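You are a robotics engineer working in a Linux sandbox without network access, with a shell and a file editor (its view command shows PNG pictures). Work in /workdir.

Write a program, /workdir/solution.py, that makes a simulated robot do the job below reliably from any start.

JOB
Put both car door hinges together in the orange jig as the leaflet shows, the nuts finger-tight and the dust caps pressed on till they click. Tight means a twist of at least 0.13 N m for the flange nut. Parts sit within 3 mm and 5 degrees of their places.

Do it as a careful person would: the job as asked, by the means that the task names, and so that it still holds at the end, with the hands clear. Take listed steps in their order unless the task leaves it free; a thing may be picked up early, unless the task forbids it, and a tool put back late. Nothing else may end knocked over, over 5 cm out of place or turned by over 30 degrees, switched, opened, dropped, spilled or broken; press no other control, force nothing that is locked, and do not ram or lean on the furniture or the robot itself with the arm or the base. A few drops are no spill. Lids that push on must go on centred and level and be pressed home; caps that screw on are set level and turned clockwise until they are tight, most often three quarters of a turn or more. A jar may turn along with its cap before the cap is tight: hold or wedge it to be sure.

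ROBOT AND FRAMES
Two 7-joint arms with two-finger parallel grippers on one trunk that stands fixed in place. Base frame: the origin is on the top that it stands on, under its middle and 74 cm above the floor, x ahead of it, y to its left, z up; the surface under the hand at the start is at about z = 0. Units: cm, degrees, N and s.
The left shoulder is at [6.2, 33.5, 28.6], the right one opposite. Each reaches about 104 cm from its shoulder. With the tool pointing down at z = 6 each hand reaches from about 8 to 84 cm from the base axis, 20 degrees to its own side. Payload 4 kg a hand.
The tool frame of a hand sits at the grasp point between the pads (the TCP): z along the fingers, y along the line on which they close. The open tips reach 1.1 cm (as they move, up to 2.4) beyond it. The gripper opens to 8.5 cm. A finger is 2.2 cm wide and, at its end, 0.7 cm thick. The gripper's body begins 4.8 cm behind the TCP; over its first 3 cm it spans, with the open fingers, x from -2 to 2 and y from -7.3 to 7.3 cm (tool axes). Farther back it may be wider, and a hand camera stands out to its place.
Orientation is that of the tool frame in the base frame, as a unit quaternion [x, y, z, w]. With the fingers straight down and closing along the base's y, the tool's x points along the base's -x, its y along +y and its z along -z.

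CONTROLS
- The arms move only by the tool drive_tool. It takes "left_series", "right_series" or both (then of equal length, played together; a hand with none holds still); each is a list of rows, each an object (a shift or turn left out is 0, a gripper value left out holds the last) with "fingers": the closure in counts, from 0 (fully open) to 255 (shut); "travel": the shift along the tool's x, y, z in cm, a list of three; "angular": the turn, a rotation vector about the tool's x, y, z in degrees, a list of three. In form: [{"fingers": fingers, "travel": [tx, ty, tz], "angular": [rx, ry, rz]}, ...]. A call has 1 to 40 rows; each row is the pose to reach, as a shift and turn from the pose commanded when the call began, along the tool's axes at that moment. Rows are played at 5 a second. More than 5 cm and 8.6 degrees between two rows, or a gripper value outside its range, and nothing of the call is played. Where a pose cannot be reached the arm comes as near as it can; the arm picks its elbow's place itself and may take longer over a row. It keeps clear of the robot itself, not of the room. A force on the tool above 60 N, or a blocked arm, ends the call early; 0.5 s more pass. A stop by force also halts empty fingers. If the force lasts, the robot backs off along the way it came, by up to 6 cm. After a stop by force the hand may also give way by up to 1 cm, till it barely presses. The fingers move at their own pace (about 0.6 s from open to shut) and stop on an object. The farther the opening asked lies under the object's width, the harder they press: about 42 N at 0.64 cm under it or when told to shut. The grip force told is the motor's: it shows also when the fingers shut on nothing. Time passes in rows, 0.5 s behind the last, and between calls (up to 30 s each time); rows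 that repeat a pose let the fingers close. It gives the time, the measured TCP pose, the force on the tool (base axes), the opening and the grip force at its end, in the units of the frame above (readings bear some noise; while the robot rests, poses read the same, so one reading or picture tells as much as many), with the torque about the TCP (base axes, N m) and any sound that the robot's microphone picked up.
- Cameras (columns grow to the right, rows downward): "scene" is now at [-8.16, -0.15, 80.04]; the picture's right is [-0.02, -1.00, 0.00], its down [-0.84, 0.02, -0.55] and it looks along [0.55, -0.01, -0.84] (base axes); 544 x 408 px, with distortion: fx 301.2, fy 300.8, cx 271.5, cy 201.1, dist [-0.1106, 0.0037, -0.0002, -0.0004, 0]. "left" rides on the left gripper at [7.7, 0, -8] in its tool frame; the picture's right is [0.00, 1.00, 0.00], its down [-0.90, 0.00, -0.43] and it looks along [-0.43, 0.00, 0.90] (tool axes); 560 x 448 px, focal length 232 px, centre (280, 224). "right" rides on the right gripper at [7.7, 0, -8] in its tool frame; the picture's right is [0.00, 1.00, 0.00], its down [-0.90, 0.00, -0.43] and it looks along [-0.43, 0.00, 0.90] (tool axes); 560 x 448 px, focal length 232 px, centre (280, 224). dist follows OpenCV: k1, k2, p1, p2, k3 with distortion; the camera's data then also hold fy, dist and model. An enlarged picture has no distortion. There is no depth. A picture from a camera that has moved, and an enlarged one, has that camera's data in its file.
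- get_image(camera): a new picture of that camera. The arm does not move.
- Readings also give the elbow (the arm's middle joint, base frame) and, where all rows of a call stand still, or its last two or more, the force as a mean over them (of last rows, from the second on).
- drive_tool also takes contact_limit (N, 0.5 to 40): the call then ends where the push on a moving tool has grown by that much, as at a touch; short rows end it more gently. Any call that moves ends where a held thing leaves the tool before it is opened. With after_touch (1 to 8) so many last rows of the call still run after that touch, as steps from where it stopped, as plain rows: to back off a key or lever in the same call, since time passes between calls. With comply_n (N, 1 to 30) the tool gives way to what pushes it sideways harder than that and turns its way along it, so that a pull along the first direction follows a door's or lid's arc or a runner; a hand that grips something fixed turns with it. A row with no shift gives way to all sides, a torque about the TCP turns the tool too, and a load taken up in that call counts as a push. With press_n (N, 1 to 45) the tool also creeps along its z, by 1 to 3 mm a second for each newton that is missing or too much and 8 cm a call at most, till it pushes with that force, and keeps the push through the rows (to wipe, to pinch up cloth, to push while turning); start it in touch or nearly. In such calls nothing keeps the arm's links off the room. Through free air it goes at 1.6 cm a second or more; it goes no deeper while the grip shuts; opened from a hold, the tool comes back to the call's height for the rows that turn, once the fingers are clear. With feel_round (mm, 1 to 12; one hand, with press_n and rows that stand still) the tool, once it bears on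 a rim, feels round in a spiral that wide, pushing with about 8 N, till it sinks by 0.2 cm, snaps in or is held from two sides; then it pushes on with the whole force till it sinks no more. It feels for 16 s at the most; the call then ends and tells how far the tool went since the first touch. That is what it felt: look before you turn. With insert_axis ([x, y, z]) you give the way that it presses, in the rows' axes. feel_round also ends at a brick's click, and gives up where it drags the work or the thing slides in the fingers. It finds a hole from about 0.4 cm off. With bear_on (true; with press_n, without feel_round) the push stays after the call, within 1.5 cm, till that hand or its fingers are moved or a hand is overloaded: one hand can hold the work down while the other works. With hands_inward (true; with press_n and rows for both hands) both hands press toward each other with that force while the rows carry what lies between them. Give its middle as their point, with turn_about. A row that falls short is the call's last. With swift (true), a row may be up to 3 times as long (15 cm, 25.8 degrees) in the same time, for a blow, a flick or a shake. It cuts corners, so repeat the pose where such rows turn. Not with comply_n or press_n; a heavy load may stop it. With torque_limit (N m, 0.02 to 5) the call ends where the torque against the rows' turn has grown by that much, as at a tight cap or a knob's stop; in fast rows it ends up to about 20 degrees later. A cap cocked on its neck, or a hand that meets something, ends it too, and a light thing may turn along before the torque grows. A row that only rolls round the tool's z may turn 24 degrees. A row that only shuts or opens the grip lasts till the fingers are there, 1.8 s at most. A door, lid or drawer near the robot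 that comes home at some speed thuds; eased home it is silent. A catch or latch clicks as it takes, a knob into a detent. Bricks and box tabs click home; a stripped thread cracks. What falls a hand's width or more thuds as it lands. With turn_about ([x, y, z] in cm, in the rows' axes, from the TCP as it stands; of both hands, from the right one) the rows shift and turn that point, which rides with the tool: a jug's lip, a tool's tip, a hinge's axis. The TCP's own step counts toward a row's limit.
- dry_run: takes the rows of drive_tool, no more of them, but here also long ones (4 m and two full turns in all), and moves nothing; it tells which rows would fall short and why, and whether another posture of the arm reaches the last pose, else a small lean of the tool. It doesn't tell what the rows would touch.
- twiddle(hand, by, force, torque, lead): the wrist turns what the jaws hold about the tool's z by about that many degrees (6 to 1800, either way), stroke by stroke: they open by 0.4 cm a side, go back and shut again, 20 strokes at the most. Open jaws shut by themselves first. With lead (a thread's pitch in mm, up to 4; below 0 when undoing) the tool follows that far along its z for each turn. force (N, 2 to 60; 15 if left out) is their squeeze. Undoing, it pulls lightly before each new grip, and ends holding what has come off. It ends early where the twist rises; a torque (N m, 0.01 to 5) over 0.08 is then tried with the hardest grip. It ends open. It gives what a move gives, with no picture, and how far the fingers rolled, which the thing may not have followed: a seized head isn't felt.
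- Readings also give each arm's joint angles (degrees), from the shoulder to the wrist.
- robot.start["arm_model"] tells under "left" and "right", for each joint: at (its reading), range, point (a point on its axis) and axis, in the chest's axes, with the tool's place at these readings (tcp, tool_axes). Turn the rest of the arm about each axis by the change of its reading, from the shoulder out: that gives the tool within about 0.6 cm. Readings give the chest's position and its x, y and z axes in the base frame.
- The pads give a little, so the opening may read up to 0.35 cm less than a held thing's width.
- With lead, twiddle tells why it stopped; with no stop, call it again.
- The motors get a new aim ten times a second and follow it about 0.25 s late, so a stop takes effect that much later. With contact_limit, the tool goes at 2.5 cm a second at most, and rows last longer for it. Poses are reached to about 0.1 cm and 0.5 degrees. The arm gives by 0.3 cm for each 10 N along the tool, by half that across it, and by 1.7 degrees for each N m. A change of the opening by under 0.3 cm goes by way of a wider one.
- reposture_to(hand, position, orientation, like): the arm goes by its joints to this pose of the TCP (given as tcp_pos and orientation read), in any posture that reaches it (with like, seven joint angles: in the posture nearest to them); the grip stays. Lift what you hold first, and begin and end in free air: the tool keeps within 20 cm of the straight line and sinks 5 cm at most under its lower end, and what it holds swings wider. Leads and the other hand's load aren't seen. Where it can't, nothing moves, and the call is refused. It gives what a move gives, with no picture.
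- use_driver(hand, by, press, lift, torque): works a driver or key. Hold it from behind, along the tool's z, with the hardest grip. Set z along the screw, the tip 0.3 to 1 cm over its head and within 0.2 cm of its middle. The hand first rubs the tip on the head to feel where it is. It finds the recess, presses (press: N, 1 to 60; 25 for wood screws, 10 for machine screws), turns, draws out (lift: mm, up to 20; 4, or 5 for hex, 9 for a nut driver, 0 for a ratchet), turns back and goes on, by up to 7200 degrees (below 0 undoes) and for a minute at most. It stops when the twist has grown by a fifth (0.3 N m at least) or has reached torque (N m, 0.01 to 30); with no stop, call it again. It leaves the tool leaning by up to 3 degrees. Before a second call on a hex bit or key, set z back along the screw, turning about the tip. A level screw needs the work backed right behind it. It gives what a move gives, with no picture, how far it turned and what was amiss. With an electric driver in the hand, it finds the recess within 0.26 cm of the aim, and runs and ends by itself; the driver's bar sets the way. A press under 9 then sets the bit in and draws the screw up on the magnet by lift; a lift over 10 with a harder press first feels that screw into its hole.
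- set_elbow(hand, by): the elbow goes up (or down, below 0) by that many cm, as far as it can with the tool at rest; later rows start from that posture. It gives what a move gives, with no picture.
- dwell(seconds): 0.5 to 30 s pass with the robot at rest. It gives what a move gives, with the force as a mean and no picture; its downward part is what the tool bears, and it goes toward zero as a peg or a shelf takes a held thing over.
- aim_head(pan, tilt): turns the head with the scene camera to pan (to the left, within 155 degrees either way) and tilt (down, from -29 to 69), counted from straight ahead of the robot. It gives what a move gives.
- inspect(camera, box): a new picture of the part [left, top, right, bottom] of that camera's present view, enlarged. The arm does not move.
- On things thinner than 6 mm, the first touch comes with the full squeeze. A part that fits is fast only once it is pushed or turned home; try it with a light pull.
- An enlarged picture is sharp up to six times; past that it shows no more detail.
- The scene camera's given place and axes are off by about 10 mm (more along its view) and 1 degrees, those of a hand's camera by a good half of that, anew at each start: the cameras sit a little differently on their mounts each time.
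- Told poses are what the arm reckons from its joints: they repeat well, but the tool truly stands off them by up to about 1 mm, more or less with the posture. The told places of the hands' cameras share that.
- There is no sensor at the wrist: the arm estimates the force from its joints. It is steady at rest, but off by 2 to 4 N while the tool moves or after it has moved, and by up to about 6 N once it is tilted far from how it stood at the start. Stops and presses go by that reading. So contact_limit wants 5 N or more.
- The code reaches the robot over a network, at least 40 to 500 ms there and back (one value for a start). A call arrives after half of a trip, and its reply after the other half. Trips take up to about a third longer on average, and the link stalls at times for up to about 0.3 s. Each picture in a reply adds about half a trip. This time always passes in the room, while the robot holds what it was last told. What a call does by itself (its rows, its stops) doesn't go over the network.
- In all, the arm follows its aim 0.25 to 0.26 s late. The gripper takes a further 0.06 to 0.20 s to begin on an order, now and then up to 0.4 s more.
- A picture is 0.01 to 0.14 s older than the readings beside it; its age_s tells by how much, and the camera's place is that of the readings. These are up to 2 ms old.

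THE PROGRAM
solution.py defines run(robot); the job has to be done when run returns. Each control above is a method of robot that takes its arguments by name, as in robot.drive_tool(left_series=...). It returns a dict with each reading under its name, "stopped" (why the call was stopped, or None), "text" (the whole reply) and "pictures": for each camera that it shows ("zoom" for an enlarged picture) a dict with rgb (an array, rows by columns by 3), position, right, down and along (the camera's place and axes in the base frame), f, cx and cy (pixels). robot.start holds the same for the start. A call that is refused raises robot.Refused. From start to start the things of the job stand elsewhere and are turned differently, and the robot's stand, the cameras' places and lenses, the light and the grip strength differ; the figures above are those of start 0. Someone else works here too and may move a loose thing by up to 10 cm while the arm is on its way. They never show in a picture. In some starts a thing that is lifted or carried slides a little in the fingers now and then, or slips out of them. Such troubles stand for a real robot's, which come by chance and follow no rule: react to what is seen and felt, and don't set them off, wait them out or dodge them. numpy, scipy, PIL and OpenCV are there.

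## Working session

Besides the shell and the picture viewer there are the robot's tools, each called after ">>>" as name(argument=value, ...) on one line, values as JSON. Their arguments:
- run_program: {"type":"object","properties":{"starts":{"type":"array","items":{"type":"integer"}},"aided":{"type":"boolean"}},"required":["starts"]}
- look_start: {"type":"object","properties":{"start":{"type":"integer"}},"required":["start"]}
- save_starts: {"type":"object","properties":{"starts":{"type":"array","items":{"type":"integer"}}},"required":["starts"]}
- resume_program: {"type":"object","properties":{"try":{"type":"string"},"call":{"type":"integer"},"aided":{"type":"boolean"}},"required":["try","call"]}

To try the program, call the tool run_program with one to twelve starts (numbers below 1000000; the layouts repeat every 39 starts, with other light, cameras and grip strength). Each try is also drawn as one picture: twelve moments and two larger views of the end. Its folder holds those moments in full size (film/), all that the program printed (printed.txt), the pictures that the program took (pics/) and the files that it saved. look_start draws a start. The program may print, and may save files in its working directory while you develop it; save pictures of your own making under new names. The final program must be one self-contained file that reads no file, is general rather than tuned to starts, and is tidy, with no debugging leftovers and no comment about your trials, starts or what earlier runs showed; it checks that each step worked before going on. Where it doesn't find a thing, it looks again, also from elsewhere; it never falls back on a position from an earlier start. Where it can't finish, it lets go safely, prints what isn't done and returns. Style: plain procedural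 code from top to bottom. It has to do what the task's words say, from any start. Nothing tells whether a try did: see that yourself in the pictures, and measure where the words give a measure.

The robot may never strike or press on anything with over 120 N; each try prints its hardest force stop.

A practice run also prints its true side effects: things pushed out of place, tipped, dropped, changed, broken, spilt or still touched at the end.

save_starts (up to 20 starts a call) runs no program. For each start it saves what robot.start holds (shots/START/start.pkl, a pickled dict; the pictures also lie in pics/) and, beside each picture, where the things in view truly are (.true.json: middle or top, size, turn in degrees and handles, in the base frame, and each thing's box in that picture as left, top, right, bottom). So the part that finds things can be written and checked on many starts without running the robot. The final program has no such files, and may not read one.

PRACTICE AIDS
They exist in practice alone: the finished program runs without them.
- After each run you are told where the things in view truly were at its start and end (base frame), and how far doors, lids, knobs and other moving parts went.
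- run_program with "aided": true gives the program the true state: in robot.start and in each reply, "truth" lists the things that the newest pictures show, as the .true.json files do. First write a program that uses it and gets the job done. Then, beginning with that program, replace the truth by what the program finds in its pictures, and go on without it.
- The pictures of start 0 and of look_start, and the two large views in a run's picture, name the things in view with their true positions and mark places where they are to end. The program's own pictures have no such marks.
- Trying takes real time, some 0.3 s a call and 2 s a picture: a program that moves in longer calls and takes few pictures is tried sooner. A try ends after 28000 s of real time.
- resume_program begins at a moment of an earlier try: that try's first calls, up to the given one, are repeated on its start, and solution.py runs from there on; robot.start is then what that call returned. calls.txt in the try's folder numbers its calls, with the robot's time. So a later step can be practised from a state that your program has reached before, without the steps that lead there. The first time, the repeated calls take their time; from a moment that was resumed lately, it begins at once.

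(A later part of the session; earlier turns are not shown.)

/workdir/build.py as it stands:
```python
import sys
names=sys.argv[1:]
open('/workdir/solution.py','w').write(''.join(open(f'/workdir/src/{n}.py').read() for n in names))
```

```bash
cd /workdir; cut -c1-330 runs/015_start64/log.txt | sed -n 18,110p
```

```text
  58  62.0 drive r 5  [26.39, -10.96, 19.4] F [2.0, 1.0, 0.0] g 8.52 J [52, 8, 5, 122, -1, 51, -114]  right joints allow a turn about the tool's z of: [60.0, -300.0]
  59  62.0 VIEW 5 call 30 calibrate right 37
  62  62.0   scan: yellow0.73 body0.80 body0.63 nut0.76 odd []
  63  62.0   scan: body0.63 yellow0.65 body0.64 nut0.69 odd [[39.0, 12.0, 0.0]]
  64  62.0   scan: body0.63 yellow0.65 nut0.69 body0.71 nut0.74 odd [[39.0, 12.0, 0.0]]
  65  62.0   scan: nut0.74 body0.57 yellow0.65 body0.69 nut0.47 odd [[39.0, 12.0, 0.0], [38.0, 11.0, 0.0]]
  66  62.0   scan: nut0.74 yellow0.65 body0.56 body0.57 nut0.55 odd [[39.0, 12.0, 0.0], [39.0, 12.0, 0.0]]
  67  62.0   scan: nut0.74 nut0.55 yellow0.51 body0.56 body0.62 odd [[39.0, 12.0, 0.0], [39.0, 12.0, 0.0]]
  73  72.3 drive r 9  [21.12, -2.52, 35.2] F [-0.0, -0.0, -0.0] g 8.52 J [68, 9, -8, 90, 14, 89, -108]  right joints allow a turn about the tool's z of: [70.0, -290.0]
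  74  72.3 VIEW 6 call 33 search right 60
  76  72.3   scan: nut0.74 yellow0.61 body0.68 body0.61 board0.54 bush0.64 bush0.70 blue0.65 nut0.51 odd [[29.0, 23.0, 0.0]]
  79  77.4 drive r 12  [42.34, -23.39, 35.18] F [-0.0, 1.0, -0.0] g 8.52 J [36, 4, 10, 96, 14, 75, -58]  right joints allow a turn about the tool's z of: [120.0, -230.0]
  81  77.4 VIEW 7 call 36 search right 60
  82  77.4   scan: nut0.74 yellow0.61 body0.61 blue0.65 nut0.51 body0.62 board0.76 bush0.66 bush0.74 cap0.73 odd [[29.0, 23.0, 0.0]]
  86  82.8 drive r 17  [27.09, 21.91, 35.32] F [1.0, 0.0, -0.0] g 8.52 J [68, 29, -9, 62, 12, 76, -46]  right joints allow a turn about the tool's z of: [140.0, -240.0]
  87  82.8 VIEW 8 call 39 search right 60
  89  82.8   scan: yellow0.61 body0.61 nut0.51 body0.62 board0.76 bush0.66 bush0.74 cap0.73 blue0.58 board0.73 bush0.73 bush0.76 cap0.75 nut0.54 odd []
  89  82.8 INSTALL body -1 call 39
  89  82.8   plan body [16.82, 0.21, -0.0] h-12 l0 right cost 4.0 w0.58 g1.48 tilt 0/0 True
  92  87.5 drive r 12  [19.1, 2.29, 12.72] F [2.0, 1.0, 0.0] g 8.52 J [67, 24, -3, 115, 2, 41, -83]  right joints allow a turn about the tool's z of: [140.0, -320.0]
  93  87.5 VIEW 9 call 42 look_again right 18
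  93  87.5   scan: yellow0.61 nut0.51 body0.62 board0.76 bush0.66 bush0.74 cap0.73 blue0.58 board0.73 bush0.73 bush0.76 cap0.75 nut0.54 body0.57 odd []
  93  87.5   plan body [16.94, 0.33, 0.0] h-12 l0 right cost 3.5 w0.58 g1.48 tilt 0/0 True
  95  89.6 drive r 5  [19.36, 2.33, 9.08] F [1.0, -1.0, 1.0] g 1.56 J [67, 28, -2, 117, 2, 35, -83]  right joints allow a turn about the tool's z of: [140.0, -320.0]
  97  93.2 drive r 15 {'contact_limit': 8} [19.31, 2.38, 4.74] F [1.0, -0.0, 1.0] g 1.56 J [68, 34, -2, 119, 2, 28, -84]  right joints allow a turn about the tool's z of: [140.0, -320.0]
  97  93.2   lower -> 0.05
 100  94.3 drive r 1  [19.31, 2.36, 4.75] F [2.0, -1.0, 2.0] g 0.59 J [68, 34, -2, 119, 2, 28, -84]  right joints allow a turn about the tool's z of: [140.0, -320.0]
 101  95.3 drive r 2  [19.32, 2.31, 8.78] F [1.0, 0.0, -2.0] g 0.59 J [68, 28, -2, 117, 2, 35, -83]  right joints allow a turn about the tool's z of: [140.0, -320.0]
 107  99.2 drive r 16  [31.22, -1.87, 10.43] F [1.0, 0.0, -1.0] g 0.59 J [65, 29, 20, 112, -14, 41, -127]  right joints allow a turn about the tool's z of: [100.0, -360.0]
 108  99.2 VIEW 10 call 50 insert right 14
 108  99.2   held 0.42 [0.06, -0.1, 0.03] [-0.0, 1.1, -0.0]
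 110 100.4 drive r 2  [31.23, -1.94, 9.44] F [-0.0, 0.0, -1.0] g 0.59 J [64, 30, 19, 113, -15, 39, -126]  right joints allow a turn about the tool's z of: [100.0, -360.0]
 114 103.2 drive r 11 {'contact_limit': 8} [31.3, -1.85, 6.96] F [4.0, -0.0, 4.0] g 0.59 J [63, 33, 18, 114, -17, 35, -125]  right joints allow a turn about the tool's z of: [100.0, -360.0]
 114 103.2   lower -> 0.17
 115 104.5 drive r 1  [31.3, -1.87, 6.97] F [1.0, -0.0, 0.0] g 1.48 J [64, 33, 18, 114, -17, 35, -125]  right joints allow a turn about the tool's z of: [100.0, -360.0]
 117 105.5 drive r 2  [31.2, -1.82, 10.7] F [1.0, -1.0, 0.0] g 1.48 J [65, 29, 20, 112, -15, 42, -126]  right joints allow a turn about the tool's z of: [100.0, -360.0]
 118 107.1 drive r 5  [31.18, -1.81, 14.82] F [1.0, 0.0, 0.0] g 8.52 J [66, 24, 22, 110, -12, 48, -129]  right joints allow a turn about the tool's z of: [100.0, -360.0]
 119 107.1 VIEW 11 call 56 in_place right 14
 119 107.1 >>       in_place 0.67 [0.   0.06 0.08] [-0.6  0.1  0.5]
 119 107.1 INSTALL body 1 call 56
 119 107.1   plan body [41.64, -11.39, 0.0] h142 l0 right cost 3.9 w0.58 g1.48 tilt 0/0 True
 122 110.2 drive r 11  [41.61, -14.5, 12.72] F [0.0, 1.0, -0.0] g 8.52 J [34, 26, 9, 110, -6, 44, -60]  right joints allow a turn about the tool's z of: [170.0, -300.0]
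 124 110.2 VIEW 12 call 59 look_again right 18
 124 110.2   scan: yellow0.61 nut0.51 board0.76 bush0.66 bush0.74 cap0.73 blue0.58 board0.73 bush0.73 bush0.76 cap0.75 nut0.54 body0.58 odd []
 124 110.2   plan body [41.71, -11.29, 0.0] h142 l0 right cost 3.3 w0.58 g1.48 tilt 0/0 True
 126 112.3 drive r 5  [41.72, -14.37, 9.14] F [1.0, -1.0, 1.0] g 1.48 J [33, 30, 8, 112, -6, 38, -59]  right joints allow a turn about the tool's z of: [170.0, -300.0]
 128 115.8 drive r 15 {'contact_limit': 8} [41.71, -14.42, 4.69] F [2.0, 0.0, 2.0] g 1.48 J [32, 36, 7, 114, -8, 30, -57]  right joints allow a turn about the tool's z of: [170.0, -300.0]
 128 115.8   lower -> -0.0
 129 116.8 drive r 1  [41.72, -14.42, 4.7] F [3.0, -0.0, 2.0] g 0.59 J [32, 36, 7, 114, -8, 30, -57]  right joints allow a turn about the tool's z of: [170.0, -300.0]
 132 117.8 drive r 2  [41.7, -14.53, 8.7] F [1.0, 1.0, -2.0] g 0.59 J [33, 31, 8, 113, -7, 37, -58]  right joints allow a turn about the tool's z of: [170.0, -300.0]
 141 122.9 drive r 22  [31.31, -7.96, 10.52] F [0.0, -0.0, -1.0] g 0.59 J [23, 27, -28, 119, 20, 38, 25]  right joints allow a turn about the tool's z of: [290.0, -200.0]
 142 122.9 VIEW 13 call 67 insert right 14
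 142 122.9   held 0.33 [0.05, -0.1, 0.02] [0.0, 0.6, 0.1]
 143 124.0 drive r 2  [31.37, -8.16, 9.59] F [1.0, 1.0, -1.0] g 0.59 J [24, 28, -27, 120, 21, 36, 25]  right joints allow a turn about the tool's z of: [290.0, -200.0]
 149 127.0 drive r 12 {'contact_limit': 8} [31.38, -8.08, 6.91] F [1.0, -0.0, 5.0] g 0.59 J [27, 32, -24, 122, 24, 31, 22]  right joints allow a turn about the tool's z of: [290.0, -200.0]
 149 127.0   lower -> 0.12
 151 128.4 drive r 1  [31.38, -8.09, 6.93] F [1.0, -2.0, 2.0] g 1.48 J [26, 32, -24, 122, 24, 32, 22]  right joints allow a turn about the tool's z of: [290.0, -200.0]
 152 129.4 drive r 2  [31.34, -8.11, 10.78] F [2.0, 0.0, 0.0] g 1.48 J [23, 27, -28, 119, 20, 38, 25]  right joints allow a turn about the tool's z of: [290.0, -200.0]
 153 131.0 drive r 5  [31.39, -8.09, 14.8] F [1.0, -0.0, 1.0] g 8.52 J [20, 22, -31, 116, 16, 46, 30]  right joints allow a turn about the tool's z of: [300.0, -210.0]
 154 131.0 VIEW 14 call 73 in_place right 14
 154 131.0 >>       in_place 0.7 [ 0.02 -0.05 -0.  ] [ 0.1  0.1 -0.3]
 154 131.0 INSTALL bush -1 call 73
 154 131.0   plan bush [35.83, -25.15, 1.55] h-124 l0 right cost 1.6 w1.58 g2.48 tilt 0/0 True
 157 133.4 drive r 8  [35.89, -25.18, 12.4] F [1.0, 0.0, 1.0] g 8.52 J [-8, 20, -28, 126, 15, 37, 56]  right joints allow a turn about the tool's z of: [330.0, -190.0]
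 158 133.4 VIEW 15 call 76 look_again right 18
 158 133.4   scan: yellow0.61 nut0.51 cap0.73 blue0.58 board0.73 bush0.73 bush0.76 cap0.75 nut0.54 board0.68 bush0.57 bush0.59 odd []
 158 133.4   plan bush [35.77, -25.1, 1.55] h-123 l0 right cost 1.4 w1.58 g2.48 tilt 0/0 True
 160 135.8 drive r 6  [35.68, -25.04, 8.91] F [1.0, -0.0, 1.0] g 2.45 J [-7, 26, -28, 128, 23, 31, 63]  right joints allow a turn about the tool's z of: [340.0, -160.0]
 163 139.4 drive r 15 {'contact_limit': 8} [35.86, -25.16, 4.38] F [2.0, 1.0, 2.0] g 2.45 J [-1, 32, -20, 131, 30, 22, 57]  right joints allow a turn about the tool's z of: [330.0, -160.0]
 163 139.4   lower -> -0.02
 165 140.3 drive r 1  [35.86, -25.16, 4.37] F [2.0, 0.0, 2.0] g 1.56 J [-1, 32, -20, 131, 30, 22, 57]  right joints allow a turn about the tool's z of: [330.0, -160.0]
 166 141.3 drive r 2  [35.8, -25.16, 8.45] F [2.0, 1.0, -2.0] g 1.56 J [-6, 26, -27, 129, 24, 30, 62]  right joints allow a turn about the tool's z of: [340.0, -160.0]
 170 144.4 drive r 12  [28.75, -0.05, 11.8] F [2.0, -0.0, 1.0] g 1.56 J [24, 35, -45, 110, 33, 49, 78]  right joints allow a turn about the tool's z of: [350.0, -130.0]
 171 144.4 VIEW 16 call 84 insert right 9
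 171 144.4   held 0.53 [-0.04, -0.09, 0.3] [-0.0, -0.4, -0.0]
 171 144.4   pin [0.02, -0.09] 0.3
 172 145.6 drive r 2  [28.64, -0.07, 10.77] F [0.0, -1.0, 2.0] g 1.56 J [25, 36, -44, 111, 34, 47, 77]  right joints allow a turn about the tool's z of: [350.0, -130.0]
 177 149.2 drive r 15 {'contact_limit': 8} [28.84, 0.05, 6.29] F [4.0, -3.0, 2.0] g 1.56 J [29, 40, -39, 113, 40, 41, 72]  right joints allow a turn about the tool's z of: [350.0, -130.0]
 177 149.2   lower -> 0.02
 179 150.3 drive r 1  [28.7, 0.16, 6.3] F [2.0, 0.0, 0.0] g 2.45 J [28, 41, -40, 112, 39, 41, 73]  right joints allow a turn about the tool's z of: [350.0, -130.0]
 180 151.3 drive r 2  [28.69, 0.05, 10.34] F [0.0, 1.0, 0.0] g 2.45 J [25, 37, -44, 111, 35, 47, 76]  right joints allow a turn about the tool's z of: [350.0, -130.0]
 181 152.9 drive r 5  [28.67, 0.05, 14.26] F [1.0, 1.0, 0.0] g 8.52 J [23, 33, -48, 108, 31, 52, 80]  right joints allow a turn about the tool's z of: [350.0, -130.0]
 182 152.9 VIEW 17 call 90 in_place right 14
 182 152.9   pin [-0.02, -0.06] 0.1
 182 152.9 >>       in_place 0.73 [0.01 0.03 0.02] [ 0.   0.  -0.1]
 182 152.9 INSTALL bush 1 call 90
 182 152.9   plan bush [28.68, 27.76, 1.55] h-88 l0 right cost 1.6 w1.58 g2.48 tilt 0/0 True
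 185 156.0 drive r 11  [28.6, 27.73, 12.26] F [1.0, 1.0, 0.0] g 8.52 J [59, 59, -30, 50, 26, 76, 41]  right joints allow a turn about the tool's z of: [240.0, -140.0]
 186 156.0 VIEW 18 call 93 look_again right 18
 186 156.0   scan: yellow0.61 nut0.51 cap0.73 blue0.58 cap0.75 nut0.54 board0.68 bush0.59 board0.69 bush0.63 bush0.60 odd []
 186 156.0   plan bush [28.59, 27.81, 1.55] h-87 l0 right cost 1.1 w1.58 g2.48 tilt 0/0 True
 188 158.1 drive r 5  [28.6, 27.84, 8.9] F [2.0, -1.0, 2.0] g 2.45 J [59, 61, -29, 53, 26, 72, 40]  right joints allow a turn about the tool's z of: [240.0, -150.0]
 192 161.7 drive r 15 {'contact_limit': 8} [28.68, 27.82, 4.5] F [2.0, 0.0, 1.0] g 2.45 J [59, 64, -28, 55, 27, 67, 40]  right joints allow a turn about the tool's z of: [250.0, -150.0]
```

View /workdir/runs/015_start64/film.png

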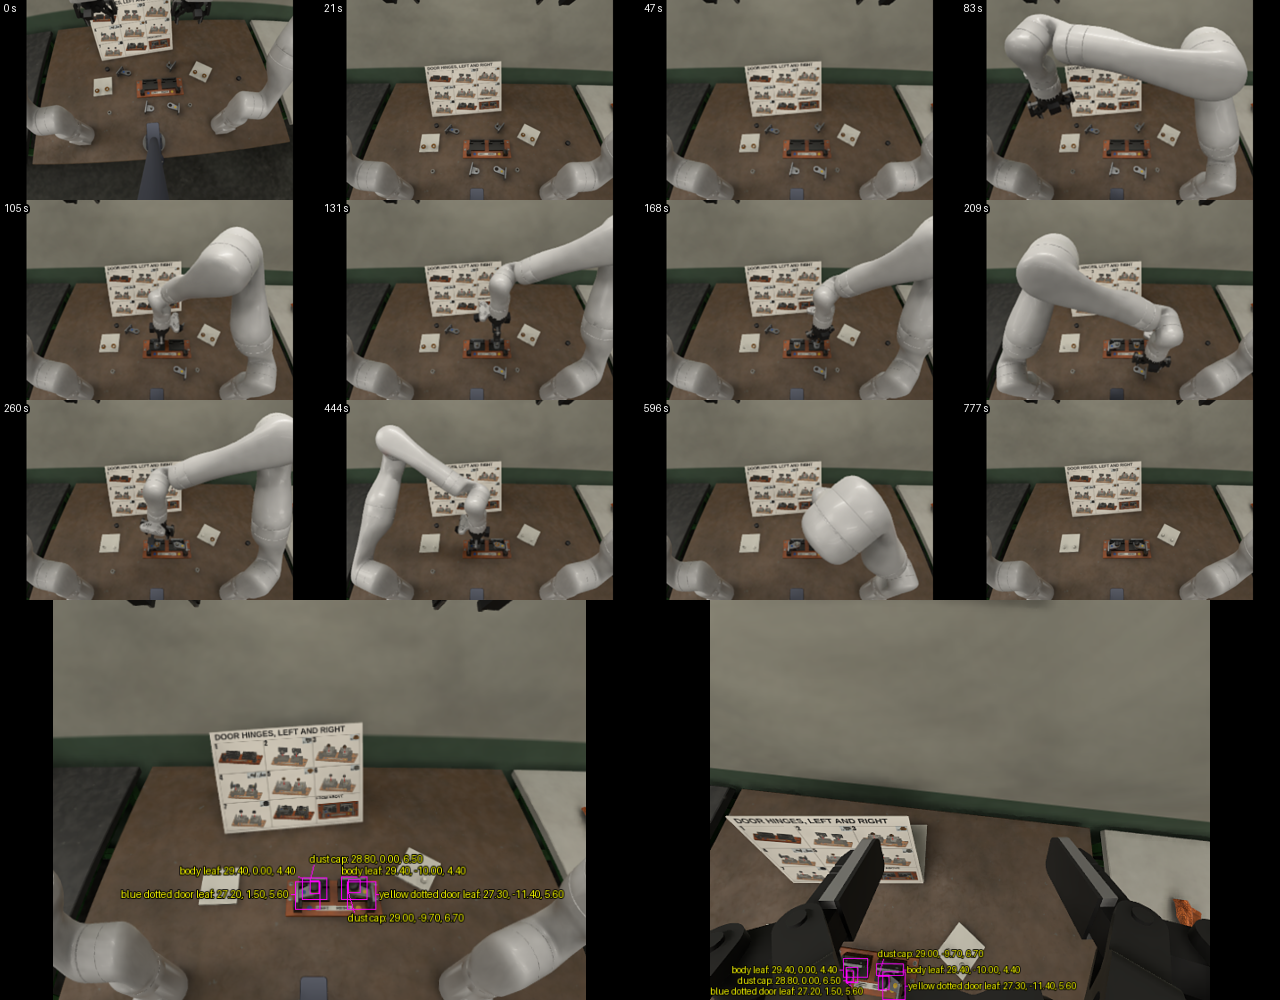

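```bash
cd /workdir && ls && wc -l src/*.py && cat mk.sh && ls runs | tail -8
```

```text
__pycache__
build.py
calib0.py
col.py
dev.py
fitdims.py
fitdims2.py
fitdims3.py
jigs.pkl
kin.py
lib0.py
lib1.py
mk.sh
mont.py
pics
runs
shm.py
shots
solution.py
src
start0
t.py
t0.py
t_jig.py
t_plan.py
t_scan.py
tri.py
wall.py
  131 src/a_base.py
   74 src/b_forms.py
  177 src/c_vision.py
   51 src/d_find.py
  315 src/e_arm.py
   79 src/f_setup.py
  258 src/g_scan.py
  183 src/h_plan.py
  281 src/i_do.py
   38 src/x_collect.py
   73 src/x_dev.py
 1660 total
#!/bin/bash
cd /workdir && python3 build.py a_base b_forms c_vision d_find e_arm f_setup g_scan h_plan i_do "$@" && python3 -c "import ast;ast.parse(open('/workdir/solution.py').read())" && wc -l solution.py
014_start43
014_start45
014_start49
014_start60
014_start67
014_start75
015_start64
015_start70
```

```bash
cd /workdir && cat src/i_do.py
```

```text
# ---------------------------------------------------------------- picking up and setting down

def look_again(cell, hand, part):
    """Looks at a part from where the hand is, and gives it as it lies now."""
    point = middle(part['kind'], part['pose'])
    for span, within_cm in ((18, 2), (60, 15)):
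        view = snap(cell, hand, point, span)
        scan(cell, view)
        near = [(norm(middle(thing['kind'], thing['pose']) - point), k, thing) for k, thing in enumerate(loose(cell, part['kind']))]
        if near and min(near)[0] < within_cm and min(near)[2] is not part:
            return min(near)[2], span < 20
    cell['things'] = without(cell['things'], part)
    cell['lost'][part['kind']] = point
    raise RuntimeError(f"the {part['kind']} is not where it was")


def pick_up(cell, part, goal, aside=False):
    """Grasps a part after a close look at it, so that it can go to its goal or else to a better place on the table."""
    fresh = False
    for _ in range(5):
        job = (None if aside else plan_fit(cell, part, goal)) or plan_hop(cell, part, goal[2, :3])
        if job is None:
            hand = None if fresh else aim_at(cell, middle(part['kind'], part['pose']), 20, cell['hands'])
            if hand is None:
                raise RuntimeError(f"there is no way to grasp the {part['kind']}")
        else:
            hand, hover = job['hand'], shift(z=HOVER) @ job['grasp']
            cell['failed'].append((hand, job['grasp']))
            change = inv(tool(cell, hand)) @ hover
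            if fresh and norm(change[:3, 3]) < 3 and norm(rotvec(change)) < 50:
                break
            travel(cell, hand, hover, gap=8.5)
            cell['failed'].pop()
        part, fresh = look_again(cell, hand, part)
    else:
        raise RuntimeError(f"no grasp of the {part['kind']} held up to a second look")
    cell['held'] = job
    onward = route(hand, job['grasp'], shift(z=6) @ job['place'], load(cell), without(cell['things'], part))
    cell['held'] = None
    if not onward or not in_reach(cell, hand, [hover, job['grasp'], *onward, job['place']]):
        raise RuntimeError(f"the {hand} arm cannot carry the {part['kind']} in this grasp")
    move(cell, hand, [hover, shift(z=4.5) @ job['grasp']], gap=job['gap'], rest=3)
    if lower(cell, hand, job['grasp']) > 0.2:
        raise RuntimeError(f"the fingers met something above the {part['kind']}")
    gap = grip(cell, hand, 0)
    if not job['width'] - 0.5 < gap < job['width'] + 0.2 or gap < 0.3:
        grip(cell, hand, job['gap'])
        raise RuntimeError(f"the fingers closed to {gap} cm on the {part['kind']}")
    cell['failed'].pop()
    cell['things'], cell['held'] = without(cell['things'], part), job
    job['shut'] = gap
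    move(cell, hand, [shift(z=4) @ tool(cell, hand)], step=2, rest=0)
    return job


def still_held(cell):
    job = cell['held']
    return job is not None and reading(cell, job['hand'], 'finger_gap') > max(0.25, 0.6 * job['shut'])


def let_go(cell):
    """Opens the fingers a little and lifts the hand clear."""
    job, cell['held'] = cell['held'], None
    grip(cell, job['hand'], job['gap'])
    rise(cell, job['hand'], 4, step=2, rest=0)


def set_down(cell, place):
    """Sets the held part on the table at this pose of the tool."""
    job = cell['held']
    travel(cell, job['hand'], shift(z=5) @ place)
    if lower(cell, job['hand'], place, 6) > 1.2:
        cell['unexplained'].append(place[:3, 3] * [1, 1, 0])
        raise RuntimeError('something is in the way on the table')
    if not still_held(cell):
        raise RuntimeError(f"the {job['part']['kind']} has left the fingers")
    pose = place @ job['hold']
    let_go(cell)
    cell['things'].append(dict(kind=job['part']['kind'], pose=shift(z=-carry(pose, FORMS[job['part']['kind']]['hull'])[:, 2].min()) @ pose))


def recover(cell):
    """Leaves the working hand empty and in free air; a part that it still holds goes back on the table."""
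    hand, job = cell['working'], cell['held']
    if hand is None:
        return
    spot = carry(tool(cell, hand), (0, 0, 2)) * [1, 1, 0]
    if tool(cell, hand)[2, 3] < 13:
        rise(cell, hand, min(6, 13 - tool(cell, hand)[2, 3]), step=1.5)
    for _ in range(3):
        if still_held(cell):
            kind, pose = job['part']['kind'], job['part']['pose']
            goals = resting_places(cell, hand, kind, [shift(*-pose[:3, 3]) @ pose], pose[2, :3])
            place = best_place(cell, job, goals, cell['things'])[1]
            try:
                set_down(cell, shift(z=0.1) @ job['grasp'] if place is None else place)
            except RuntimeError:
                spot = carry(tool(cell, hand), (0, 0, 2)) * [1, 1, 0]
                rise(cell, hand, 5, step=1.5)
    if cell['held']:
        cell['lost'][job['part']['kind']], cell['held'] = spot, None
        grip(cell, hand, job['gap'])


# ---------------------------------------------------------------- fitting parts

def sight_held(cell, view):
    """Measures how the part sits in the fingers."""
    job = cell['held']
    pinch = tool(cell, job['hand']) @ shift(z=fingertip(job['width']) - 0.5)
    form, start = FORMS[job['part']['kind']], inv(pinch) @ tool(cell, job['hand']) @ job['hold']
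    fits = []
    for slide in (0, 0.3, 0.6):
        first = shift(z=slide) @ start
        numbers = settle(lambda six: [(view, form, pinch @ nudge(six) @ first, ())], (0.12, 0.08, 0.08, 0.5, 2, 0.5), (0.15, 0.08, 0.04, 0.03))
        pose = pinch @ nudge(numbers) @ first
        fits.append((support(view, form, pose)[0] - 0.12 * slide, slide, pose))
    share, _, pose = max(fits)
    if share > 0.3:
        job['hold'] = inv(tool(cell, job['hand'])) @ pose
    return share


def sight_pin(cell, view, side, blinds=()):
    """Measures where the body leaf of a hinge stands in its nest; the parts on its pin go along."""
    if fitted(cell, side):
        body = fitted(cell, side)[0]
        others = screens(without(cell['things'], body), body['pose'][:3, 3]) + list(blinds)
        pose = refit([view], FORMS['body'], body['pose'], (0.1, 0.1, 0, 0, 0, 1), (0.15, 0.08, 0.04, 0.03), others)
        for thing in fitted(cell, side)[1:]:
            thing['pose'] = shift(*pose[:3, 3] - body['pose'][:3, 3]) @ thing['pose']
        body['pose'] = pose


def aligned(cell, goal):
    """The tool pose that puts the held part at its goal; a round part keeps its heading."""
    job = cell['held']
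    now = tool(cell, job['hand'])
    part = now @ job['hold']
    spin = rotvec(goal @ inv(part))
    if job['part']['kind'] in ROUND:
        spin = np.degrees(np.cross(part[:3, 2], goal[:3, 2]))
    spin[:2] *= norm(spin[:2]) > 2
    return shift(*goal[:3, 3]) @ turn(*spin) @ shift(*-part[:3, 3]) @ now


def insert(cell, side, place):
    """Lines the held part up by sight over its place on a hinge, and lowers it there, feeling for the way in if need be."""
    job = cell['held']
    hand, kind = job['hand'], job['part']['kind']
    start = shift(z=dict(nut=0.8, cap=0.28).get(kind, 0)) @ place
    slack = dict(nut=0.2, cap=0.25).get(kind, 0.45)
    height = (5.8 if kind == 'body' else 9.0) - carry(place, FORMS[kind]['hull'])[:, 2].min()
    hover = shift(z=height - 0.25 * (place[2, 2] < 0)) @ job['place']
    for _ in range(3):
        travel(cell, hand, hover)
        if not still_held(cell):
            raise RuntimeError(f'the {kind} has left the fingers')
        view = snap(cell, hand, middle(kind, tool(cell, hand) @ job['hold']) - (0, 0, 2), 9 if kind in ROUND else 14)
        sight_held(cell, view)
        sight_pin(cell, view, side, [(FORMS[kind], tool(cell, hand) @ job['hold'], 0.1)])
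        target = aligned(cell, seat(cell, side, start))
        move(cell, hand, [shift(z=tool(cell, hand)[2, 3] - target[2, 3] - 1) @ target], rest=1)
        above = lower(cell, hand, shift(z=-0.15) @ target) - 0.15
        if above > slack and still_held(cell):
            command(cell, 'drive_tool', **{hand + '_series': [{}] * 3}, press_n=9, feel_round=4)
            above = tool(cell, hand)[2, 3] - target[2, 3]
            if above > slack:
                above = lower(cell, hand, shift(z=-0.15 - above) @ tool(cell, hand)) - 0.15
        if not still_held(cell):
            raise RuntimeError(f'the {kind} has left the fingers')
        if above <= slack:
            return target
        rise(cell, hand, hover[2, 3] - tool(cell, hand)[2, 3], step=1.5)
    raise RuntimeError(f'the {kind} does not go in')


def tighten(cell, start):
    """Turns the nut, which sits on the start of its thread, until it is tight at the bottom of it."""
    hand = cell['held']['hand']
    for _ in range(6):
        told = command(cell, 'twiddle', hand=hand, by=1800, force=15, torque=0.2, lead=1.5)
        if told['stopped']:
            break
    sunk = start[2, 3] - tool(cell, hand)[2, 3]
    return 'twist' in (told['stopped'] or '') and sunk > 0.5


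def press_home(cell):
    """Presses the held cap on till it clicks."""
    hand = cell['held']['hand']
    for force in (16, 22):
        if 'snap' in command(cell, 'drive_tool', **{hand + '_series': [{}] * 8}, press_n=force)['text']:
            return True
    return False


def in_place(cell, hand, thing):
    """Whether a picture shows the part where it belongs."""
    form, point = FORMS[thing['kind']], middle(thing['kind'], thing['pose'])
    view = snap(cell, hand, point, 14)
    if thing['kind'] != 'body':
        sight_pin(cell, view, thing['side'])
    others = screens(without(cell['things'], thing), point)
    play = 0.2 if thing['kind'] == 'body' else 0.06
    poses = [refit([view], form, thing['pose'] @ turn(z=spin), (play, play, 0.15, 1, 1, 3), (0.15, 0.08, 0.04, 0.03), others)
             for spin in ((0, 15, 30, 45) if thing['kind'] == 'nut' else (0,))]
    share, _, pose = max((support(view, form, pose, others)[0], k, pose) for k, pose in enumerate(poses))
    off = inv(thing['pose']) @ pose
    print('      in_place', round(share, 2), off[:3, 3].round(2), rotvec(off).round(1))
    if share < 0.3 or norm(off[:3, 3]) > 0.35 or lean(off) > 5:
        return False
    thing['pose'] = shift(*pose[:2, 3], thing['pose'][2, 3]) @ turn(z=heading(off) * off[2, 2]) @ shift(*-thing['pose'][:3, 3]) @ thing['pose']
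    return True


def fit(cell, side, place):
    """Puts the held part on a hinge, makes it fast, lets go and checks it."""
    hand, kind = cell['held']['hand'], cell['held']['part']['kind']
    target = insert(cell, side, place)
    fast = tighten(cell, target) if kind == 'nut' else press_home(cell) if kind == 'cap' else True
    let_go(cell)
    thing = dict(kind=kind, pose=seat(cell, side, place), side=side)
    cell['things'].append(thing)
    rise(cell, hand, 4, gap=8.5, rest=4)
    if not in_place(cell, hand, thing) or not fast:
        print('      NOT CONFIRMED', fast)


def in_the_way(cell):
    """A loose part, and its goal, that lies where the hinges will stand or where they would keep the fingers from it."""
    ghosts = [dict(kind=kinds[side > 0], pose=seat(cell, side, place)) for _, kinds, place in STEPS for side in (-1, 1)]
    for part in loose(cell):
        if part['kind'] != 'board' and (np.abs(carry(inv(cell['jig']['pose']), middle(part['kind'], part['pose']))[:2] - (0, 2.9)) < (14, 7)).all():
            hull = carry(part['pose'], FORMS[part['kind']]['hull'])
            touches = any((hull @ planes[:, :3].T + planes[:, 3]).max(1).min() < 0.2 for _, _, planes in columns(ghosts))
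            if (touches and hull[:, 2].max() > 2.1) or not plan(cell, part, (part['pose'][None], np.zeros(1)), ghosts=ghosts):
                return part
    return None


def install(cell, kind, side, place):
    """Gets a part of this kind to its place on one hinge, by way of the table where it needs another grasp."""
    troubles = 0
    for _ in range(20):
        try:
            if missing(cell, kind):
                search(cell, [kind], cell['lost'].get(kind, cell['jig']['pose'][:3, 3]), 12 if kind in cell['lost'] else 45)
            goal = seat(cell, side, place)
            blocking = in_the_way(cell)
            if blocking:
                upward = np.eye(4) if blocking['kind'] != 'bush' or blocking['pose'][2, 2] > 0 else DOWN
                set_down(cell, pick_up(cell, blocking, upward, aside=True)['place'])
                continue
            if not loose(cell, kind):
                raise RuntimeError(f'no {kind} was found')
            part = min(loose(cell, kind), key=lambda part: norm(part['pose'][:3, 3] - goal[:3, 3]) - 100 * part['pose'][2, 2] * goal[2, 2])
            job = pick_up(cell, part, goal)
            if 'direct' in job:
                return fit(cell, side, place)
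            set_down(cell, job['place'])
        except (RuntimeError, cell['robot'].Refused) as trouble:
            print('   ', trouble)
            recover(cell)
            troubles += 1
            if troubles == 8:
                break
    raise RuntimeError('too many attempts failed')


def run(robot):
    cell, views = set_up(robot)
    for view in views:
        scan(cell, view)
    search(cell, STOCK, cell['jig']['pose'][:3, 3], 45)
    for name, kinds, place in STEPS:
        for side, kind in zip((-1, 1), kinds):
            install(cell, kind, side, place)
    park(cell, cell['working'])
```

```bash
cd /workdir && cat src/e_arm.py
```

```text
# ---------------------------------------------------------------- what the arms can reach, and how clear they stay

HANDS = dict(left=1, right=-1)
UPPER_ARM, FOREARM, WRIST = 42.1, 31.45, 30.95
DOWN = turn(x=180)
CAMERA = np.array([7.7, 0, -8])
BERTH = dict(leaflet=1.2, post=0.6, base=1.0, wall=7.0)


def shoulder(hand):
    return np.array([6.0, 33.0 * HANDS[hand], 28.6])


def posture(hand, poses):
    """The seven joint angles that reach each tool pose with the elbow up, all counted the same way round."""
    out = poses[:, :3, 3] - WRIST * poses[:, :3, 2] - shoulder(hand)
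    azimuth = np.arctan2(out[:, 1], out[:, 0])
    bend = np.arccos(np.clip((norm(out) ** 2 - UPPER_ARM ** 2 - FOREARM ** 2) / (2 * UPPER_ARM * FOREARM), -1, 1))
    pitch = np.arctan2(norm(out[:, :2]), out[:, 2]) - np.arctan2(FOREARM * np.sin(bend), UPPER_ARM + FOREARM * np.cos(bend))
    rest = Rotation.from_euler('ZY', np.c_[azimuth, pitch + bend]).inv().as_matrix() @ (poses[:, :3, :3] * [-1, -1, 1])
    return np.degrees(np.c_[azimuth, pitch, 0 * bend, bend, np.arctan2(rest[:, 1, 2], rest[:, 0, 2]),
                            np.arccos(np.clip(rest[:, 2, 2], -1, 1)), np.arctan2(rest[:, 2, 1], -rest[:, 2, 0])])


def strain(hand, poses):
    """How near the joints come to their ends at each pose: 0 when at ease, infinite when out of reach."""
    angles = posture(hand, poses)
    spare = np.minimum(angles - [-125, -45, -1, 18, -120, 12, -162], [125, 110, 1, 141, 120, 111, 162] - angles)
    return np.where(spare.min(1) < 0, np.inf, (np.maximum(0, 1 - spare / [50, 20, 0.1, 12, 60, 15, 60]) ** 2).sum(1))


def columns(things):
    """Each solid of the things together with the space beneath it, as its bounds and its planes."""
    found = []
    for thing in things:
        if thing.get('built') is not thing['pose']:
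            berth, thing['built'], thing['columns'] = BERTH.get(thing['kind'], 0), thing['pose'], []
            for corners in FORMS[thing['kind']]['corners']:
                corners = carry(thing['pose'], corners)
                corners = np.r_[corners, corners * [1, 1, 0] - [0, 0, 50]]
                planes = np.unique(ConvexHull(corners).equations.round(4), axis=0) - [0, 0, 0, berth]
                thing['columns'].append((corners.min(0) - berth, corners.max(0) + berth, planes))
        found += thing['columns']
    return found


@lru_cache(None)
def hand_balls(gap):
    """The gripper and the wrist as balls (x, y, z, radius) in the tool frame."""
    housing, body, *fingers = gripper(gap)
    tips = shape(fingers[0:2] + fingers[3:5], 0.35)['points']
    rest = shape([housing, body, fingers[2], fingers[5]], 1.2)['points']
    return np.r_[np.c_[tips, np.zeros(len(tips))], np.c_[rest, np.full(len(rest), 0.2)], [(0, 0, z, 4.8) for z in range(-17, -34, -4)]]


def load(cell):
    """The working hand with what it holds, as balls."""
    if cell['held'] is None:
        return hand_balls(8.5)
    points = carry(cell['held']['hold'], FORMS[cell['held']['part']['kind']]['points'][::5])
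    return np.r_[hand_balls(cell['held']['gap']), np.c_[points, np.zeros(len(points))]]


def room(hand, poses, balls, things, most=1.0):
    """For each tool pose, how far the balls and the forearm stay from the things and the table (at most this much)."""
    azimuth, pitch = np.radians(posture(hand, poses)[:, :2]).T
    elbow = shoulder(hand) + UPPER_ARM * np.c_[np.sin(pitch) * np.cos(azimuth), np.sin(pitch) * np.sin(azimuth), np.cos(pitch)]
    wrist = poses[:, :3, 3] - WRIST * poses[:, :3, 2]
    points = np.concatenate([balls[:, :3] @ poses[:, :3, :3].transpose(0, 2, 1) + poses[:, None, :3, 3],
                             np.linspace(wrist, elbow, 7, axis=1)], axis=1).reshape(-1, 3)
    radii = np.tile(np.r_[balls[:, 3], np.full(7, 6.0)], len(poses))
    gaps = np.minimum(points[:, 2] - radii, most)
    lows, highs = points.T - radii - most, points.T + radii + most
    span = lows.min(1), highs.max(1)
    for low, high, planes in columns(things):
        if (low < span[1]).all() and (high > span[0]).all():
            near = np.flatnonzero((lows[2] < high[2]) & (lows[0] < high[0]) & (highs[0] > low[0]) & (lows[1] < high[1]) & (highs[1] > low[1]))
            gaps[near] = np.minimum(gaps[near], (points[near] @ planes[:, :3].T + planes[:, 3]).max(1) - radii[near])
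    return gaps.reshape(len(poses), -1).min(1)


def polar(hand, pose):
    """A tool pose as the arm sees it: the wrist's azimuth and distance, the TCP's height, the tool's tilt (two) and roll."""
    out = pose[:3, 3] - WRIST * pose[:3, 2] - shoulder(hand)
    azimuth = np.degrees(np.arctan2(out[1], out[0]))
    seen = turn(z=-azimuth) @ pose
    tilt = np.array([seen[1, 2], -seen[0, 2]]) * (180 - lean(seen)) / (norm(seen[:2, 2]) + 1e-9)
    return np.array([azimuth, norm(out[:2]), pose[2, 3], *tilt, heading(DOWN @ turn(*-tilt) @ seen)])


def from_polar(hand, six):
    pose = shift(*shoulder(hand)) @ turn(z=six[0]) @ shift(six[1]) @ turn(*six[3:5]) @ DOWN @ turn(z=six[5]) @ shift(z=WRIST)
    pose[2, 3] = six[2]
    return pose


def effort(hand, start, goal):
    """About how many seconds the way between two tool poses takes."""
    change = polar(hand, goal) - polar(hand, start)
    return max(norm(goal[:3, 3] - start[:3, 3]) / 20, norm([change[0] - change[5], *change[3:5]]) / 40)


def route(hand, start, goal, balls, things):
    """The lowest clear way from one tool pose up, across and down to another, or None."""
    ends = np.array([polar(hand, start), polar(hand, goal)])
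    count = int(5.5 * effort(hand, start, goal)) + 2
    for height in (0, 9, 11, 13, 16, 20, 25, 31, 37):
        ends[:, 2] = np.maximum(ends[:, 2], height)
        across = np.array([from_polar(hand, six) for six in np.linspace(*ends, count)])
        between = np.array([from_polar(hand, six) for six in np.linspace(*ends, 2 * count)])
        if room(hand, between, balls, things, 1.3).min() > 1.2:
            return [*across, goal]
    return None


# ---------------------------------------------------------------- moving

def command(cell, control, **arguments):
    """Calls a control of the robot and keeps its readings."""
    cell['told'] = getattr(cell['robot'], control)(**arguments)
    return cell['told']


def reading(cell, hand, name):
    return cell['told'][f'{hand}_{name}']


def tool(cell, hand):
    pose = shift(*reading(cell, hand, 'tcp_pos'))
    pose[:3, :3] = Rotation.from_quat(reading(cell, hand, 'orientation')).as_matrix()
    return pose


def counts(gap):
    return int(round(np.interp(gap, [0, 0.76, 1.12, 1.8, 3.2, 4.52, 5.84, 7.24, 8.5], [255, 230, 220, 200, 160, 120, 80, 40, 0])))


def row(base, pose):
    change = inv(base) @ pose
    return dict(travel=change[:3, 3].round(4).tolist(), angular=rotvec(change).round(3).tolist())


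def steps_along(start, poses, step, swing):
    """Poses from start through the given ones, no more than step cm and swing degrees apart."""
    steps = []
    for pose in poses:
        move, spin = pose[:3, 3] - start[:3, 3], rotvec(inv(start) @ pose)
        count = int(np.ceil(max(norm(move) / step, norm(spin) / swing) - 0.02))
        steps += [shift(*move * k / count) @ start @ turn(*spin * k / count) for k in range(1, count + 1)]
        start = pose
    return steps


def glide(cell, hand, poses, step=4.7, swing=8.2, gap=None, rest=2, **options):
    """Moves the tool through the poses and tells why it stopped early, or None."""
    base = tool(cell, hand)
    steps = steps_along(base, poses, step, swing) + [poses[-1]] * rest
    fingers = {} if gap is None else dict(fingers=counts(gap))
    while steps:
        rows = [row(base, pose) | fingers for pose in steps[:40]]
        rows = rows[:next((k for k, one in enumerate(rows) if norm(one['angular']) > 170), 40)]
        if command(cell, 'drive_tool', **{hand + '_series': rows}, **options)['stopped']:
            return cell['told']['stopped']
        base, steps = steps[len(rows) - 1], steps[len(rows):]
    return None


def move(cell, hand, poses, **options):
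    """Like glide, but the tool has to get there."""
    stop = glide(cell, hand, poses, **options)
    miss = inv(poses[-1]) @ tool(cell, hand)
    if stop or norm(miss[:3, 3]) > 1.0 or norm(rotvec(miss)) > 3:
        raise RuntimeError(stop or f'the {hand} arm fell short')


def grip(cell, hand, gap):
    command(cell, 'drive_tool', **{hand + '_series': [dict(fingers=counts(gap))]})
    return reading(cell, hand, 'finger_gap')


def in_reach(cell, hand, poses):
    """Asks the robot whether the arm, from its present posture, follows these poses."""
    rows, last = [], np.zeros(3)
    for k in np.unique(np.linspace(0, len(poses) - 1, 38).round().astype(int)):
        rows.append(row(tool(cell, hand), poses[k]))
        spin = np.array(rows[-1]['angular'])
        last = min(spin, spin * (1 - 360 / (norm(spin) + 1e-9)), key=lambda way: norm(way - last))
        rows[-1]['angular'] = last.tolist()
    try:
        return 'fall short' not in cell['robot'].dry_run(**{hand + '_series': rows})['text']
    except cell['robot'].Refused:
        return False


def parked(hand):
    return from_polar(hand, [-7 * HANDS[hand], 30, 62, 0, -45, 0])


def park(cell, hand):
    """Puts an arm high up on its own side, with the elbow up and the joints mid-range."""
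    like = posture(hand, parked(hand)[None])[0] * np.where(np.arange(7) % 2, 1, HANDS[hand]) * [-1, 1, 1, 1, 1, 1, 1]
    way = route(hand, tool(cell, hand), parked(hand), load(cell), cell['things']) if 'jig' in cell else None
    if way and in_reach(cell, hand, way):
        glide(cell, hand, way, rest=0)
    elif tool(cell, hand)[2, 3] < 42:
        glide(cell, hand, [shift(z=42 - tool(cell, hand)[2, 3]) @ tool(cell, hand)], rest=0)
    if np.abs(reading(cell, hand, 'joint angles') - like).max() > 30 and tool(cell, hand)[2, 3] > 33:
        try:
            command(cell, 'reposture_to', hand=hand, position=parked(hand)[:3, 3].tolist(), like=like.tolist(),
                    orientation=Rotation.from_matrix(parked(hand)[:3, :3]).as_quat().tolist())
        except cell['robot'].Refused:
            glide(cell, hand, [parked(hand)], rest=0)
    if cell['working'] == hand:
        cell['working'] = None


def take_turn(cell, hand):
    """One arm works at a time; the other is parked."""
    if cell['working'] not in (hand, None):
        park(cell, cell['working'])
    cell['working'] = hand


def travel(cell, hand, goal, **options):
    """Takes a hand by a clear way to a tool pose; where there is none from its present posture, by way of its parking place."""
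    take_turn(cell, hand)
    for last in (False, True):
        way = route(hand, tool(cell, hand), goal, load(cell), cell['things'])
        if way and in_reach(cell, hand, way):
            return move(cell, hand, way, rest=3, **options)
        if last:
            raise RuntimeError(f'the {hand} arm has no clear way')
        park(cell, hand)
        cell['working'] = hand


def rise(cell, hand, height, **options):
    return glide(cell, hand, [shift(z=height) @ tool(cell, hand)], **options)


def lower(cell, hand, pose, limit=8):
    """Goes down to a tool pose, slowly at the end, unless it touches something; tells how far above the pose it ends."""
    near = [shift(z=1.2) @ pose] if tool(cell, hand)[2, 3] > pose[2, 3] + 1.5 else []
    steps = steps_along(tool(cell, hand), near, 0.5, 3)
    glide(cell, hand, steps + steps_along((steps or [tool(cell, hand)])[-1], [pose], 0.2, 3), contact_limit=limit)
    return tool(cell, hand)[2, 3] - pose[2, 3]


# ---------------------------------------------------------------- looking

def link(start, end, radius):
    """A stout rod between two points."""
    side = np.linalg.svd([np.subtract(end, start)])[2][1:]
    return solid([point + np.array(offset) @ side for point in (start, end) for offset in circle(radius, sides=8)])


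def robot_covers(cell):
    """The robot's own parts as they stand, for telling what they hide in a picture."""
    covers = [(FORMS[thing['kind']], thing['pose'], 0.8) for thing in cell['things'] if thing['kind'] in ('post', 'base')]
    for hand in HANDS:
        pose, elbow = tool(cell, hand), np.array(reading(cell, hand, 'elbow'), float)
        wrist, palm = carry(pose, [(0, 0, -WRIST), (0, 0, -15)])
        covers += [(shape(gripper(reading(cell, hand, 'finger_gap'))[1:], 9), pose, 0.12),
                   (shape([link(shoulder(hand), elbow, 6.5), link(elbow, wrist, 6), link(wrist, palm, 5)], 99), np.eye(4), 0)]
    return covers


def snap(cell, hand, point, span):
    """A view from the hand's camera, enlarged to about span cm round the point."""
    camera = tool(cell, hand) @ cell['mount'][hand] @ cell['trim'][hand]
    local = carry(inv(camera), point)
    half = np.array([1, 0.8]) * np.clip(116 * span / local[2], 50, 280)
    middle = np.clip([280, 224] + 232 * local[:2] / local[2], half, [560, 448] - half)
    corners = np.r_[np.ceil(middle - half), np.floor(middle + half)].astype(int).tolist()
    view = view_of(cell['robot'].inspect(camera=hand, box=corners)['pictures']['zoom'])
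    return view | dict(hand=hand, told=view['pose'], pose=view['pose'] @ cell['trim'][hand], covers=robot_covers(cell))


def aim_at(cell, point, distance, hands, like=None, shun=()):
    """Brings the camera of one of the hands to that distance over the point; tells which hand, or None.

    like is a tool pose that the hand should be near; shun are camera places that have been tried already."""
    sight = carry(turn(y=-12), (0, 0, 1))
    tilts = [np.eye(4)] + [turn(*carry(turn(z=way), (tilt, 0, 0))) for tilt in (15, 30, 45) for way in range(0, 360, 45)]
    first = 0 if like is None else heading(like)
    poses = np.array([tilt @ turn(z=first + roll) @ DOWN for tilt in tilts for roll in range(0, 360, 30)])
    eyes = point - distance * poses[:, :3, :3] @ sight
    poses[:, :3, 3] = eyes - poses[:, :3, :3] @ CAMERA
    slant = np.degrees(np.arccos((eyes[:, 2] - point[2]) / distance))
    options = []
    for hand in hands:
        costs = 3 * strain(hand, poses) + (slant / 16) ** 2 + 8 * (1 + poses[:, 2, 2]) + 2 * (hand != cell['working'])
        for eye in shun:
            costs += 12 * np.maximum(0, 1 - norm(eyes - eye) / (0.55 * distance))
        options += [(costs[k] + 0.5 * effort(hand, tool(cell, hand) if like is None else like, poses[k]), hand, k)
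                    for k in np.flatnonzero(np.isfinite(costs))]
    tall = [thing for thing in cell['things'] if thing['kind'] in BERTH]
    tries = 0
    for _, hand, k in sorted(options):
        if any(hidden(FORMS[thing['kind']], carry(inv(thing['pose']), [point]), carry(inv(thing['pose']), eyes[k]), 1.0)[0] for thing in tall) \
                or room(hand, poses[k:k + 1], hand_balls(8.5), cell['things'], 2)[0] < 1.5:
            continue
        take_turn(cell, hand)
        way = route(hand, tool(cell, hand), poses[k], hand_balls(8.5), cell['things'])
        if way and in_reach(cell, hand, way):
            move(cell, hand, way, gap=8.5, rest=3)
            return hand
        tries += 1
        if tries == 3:
            park(cell, hand)
        if tries == 8:
            break
    return None
```

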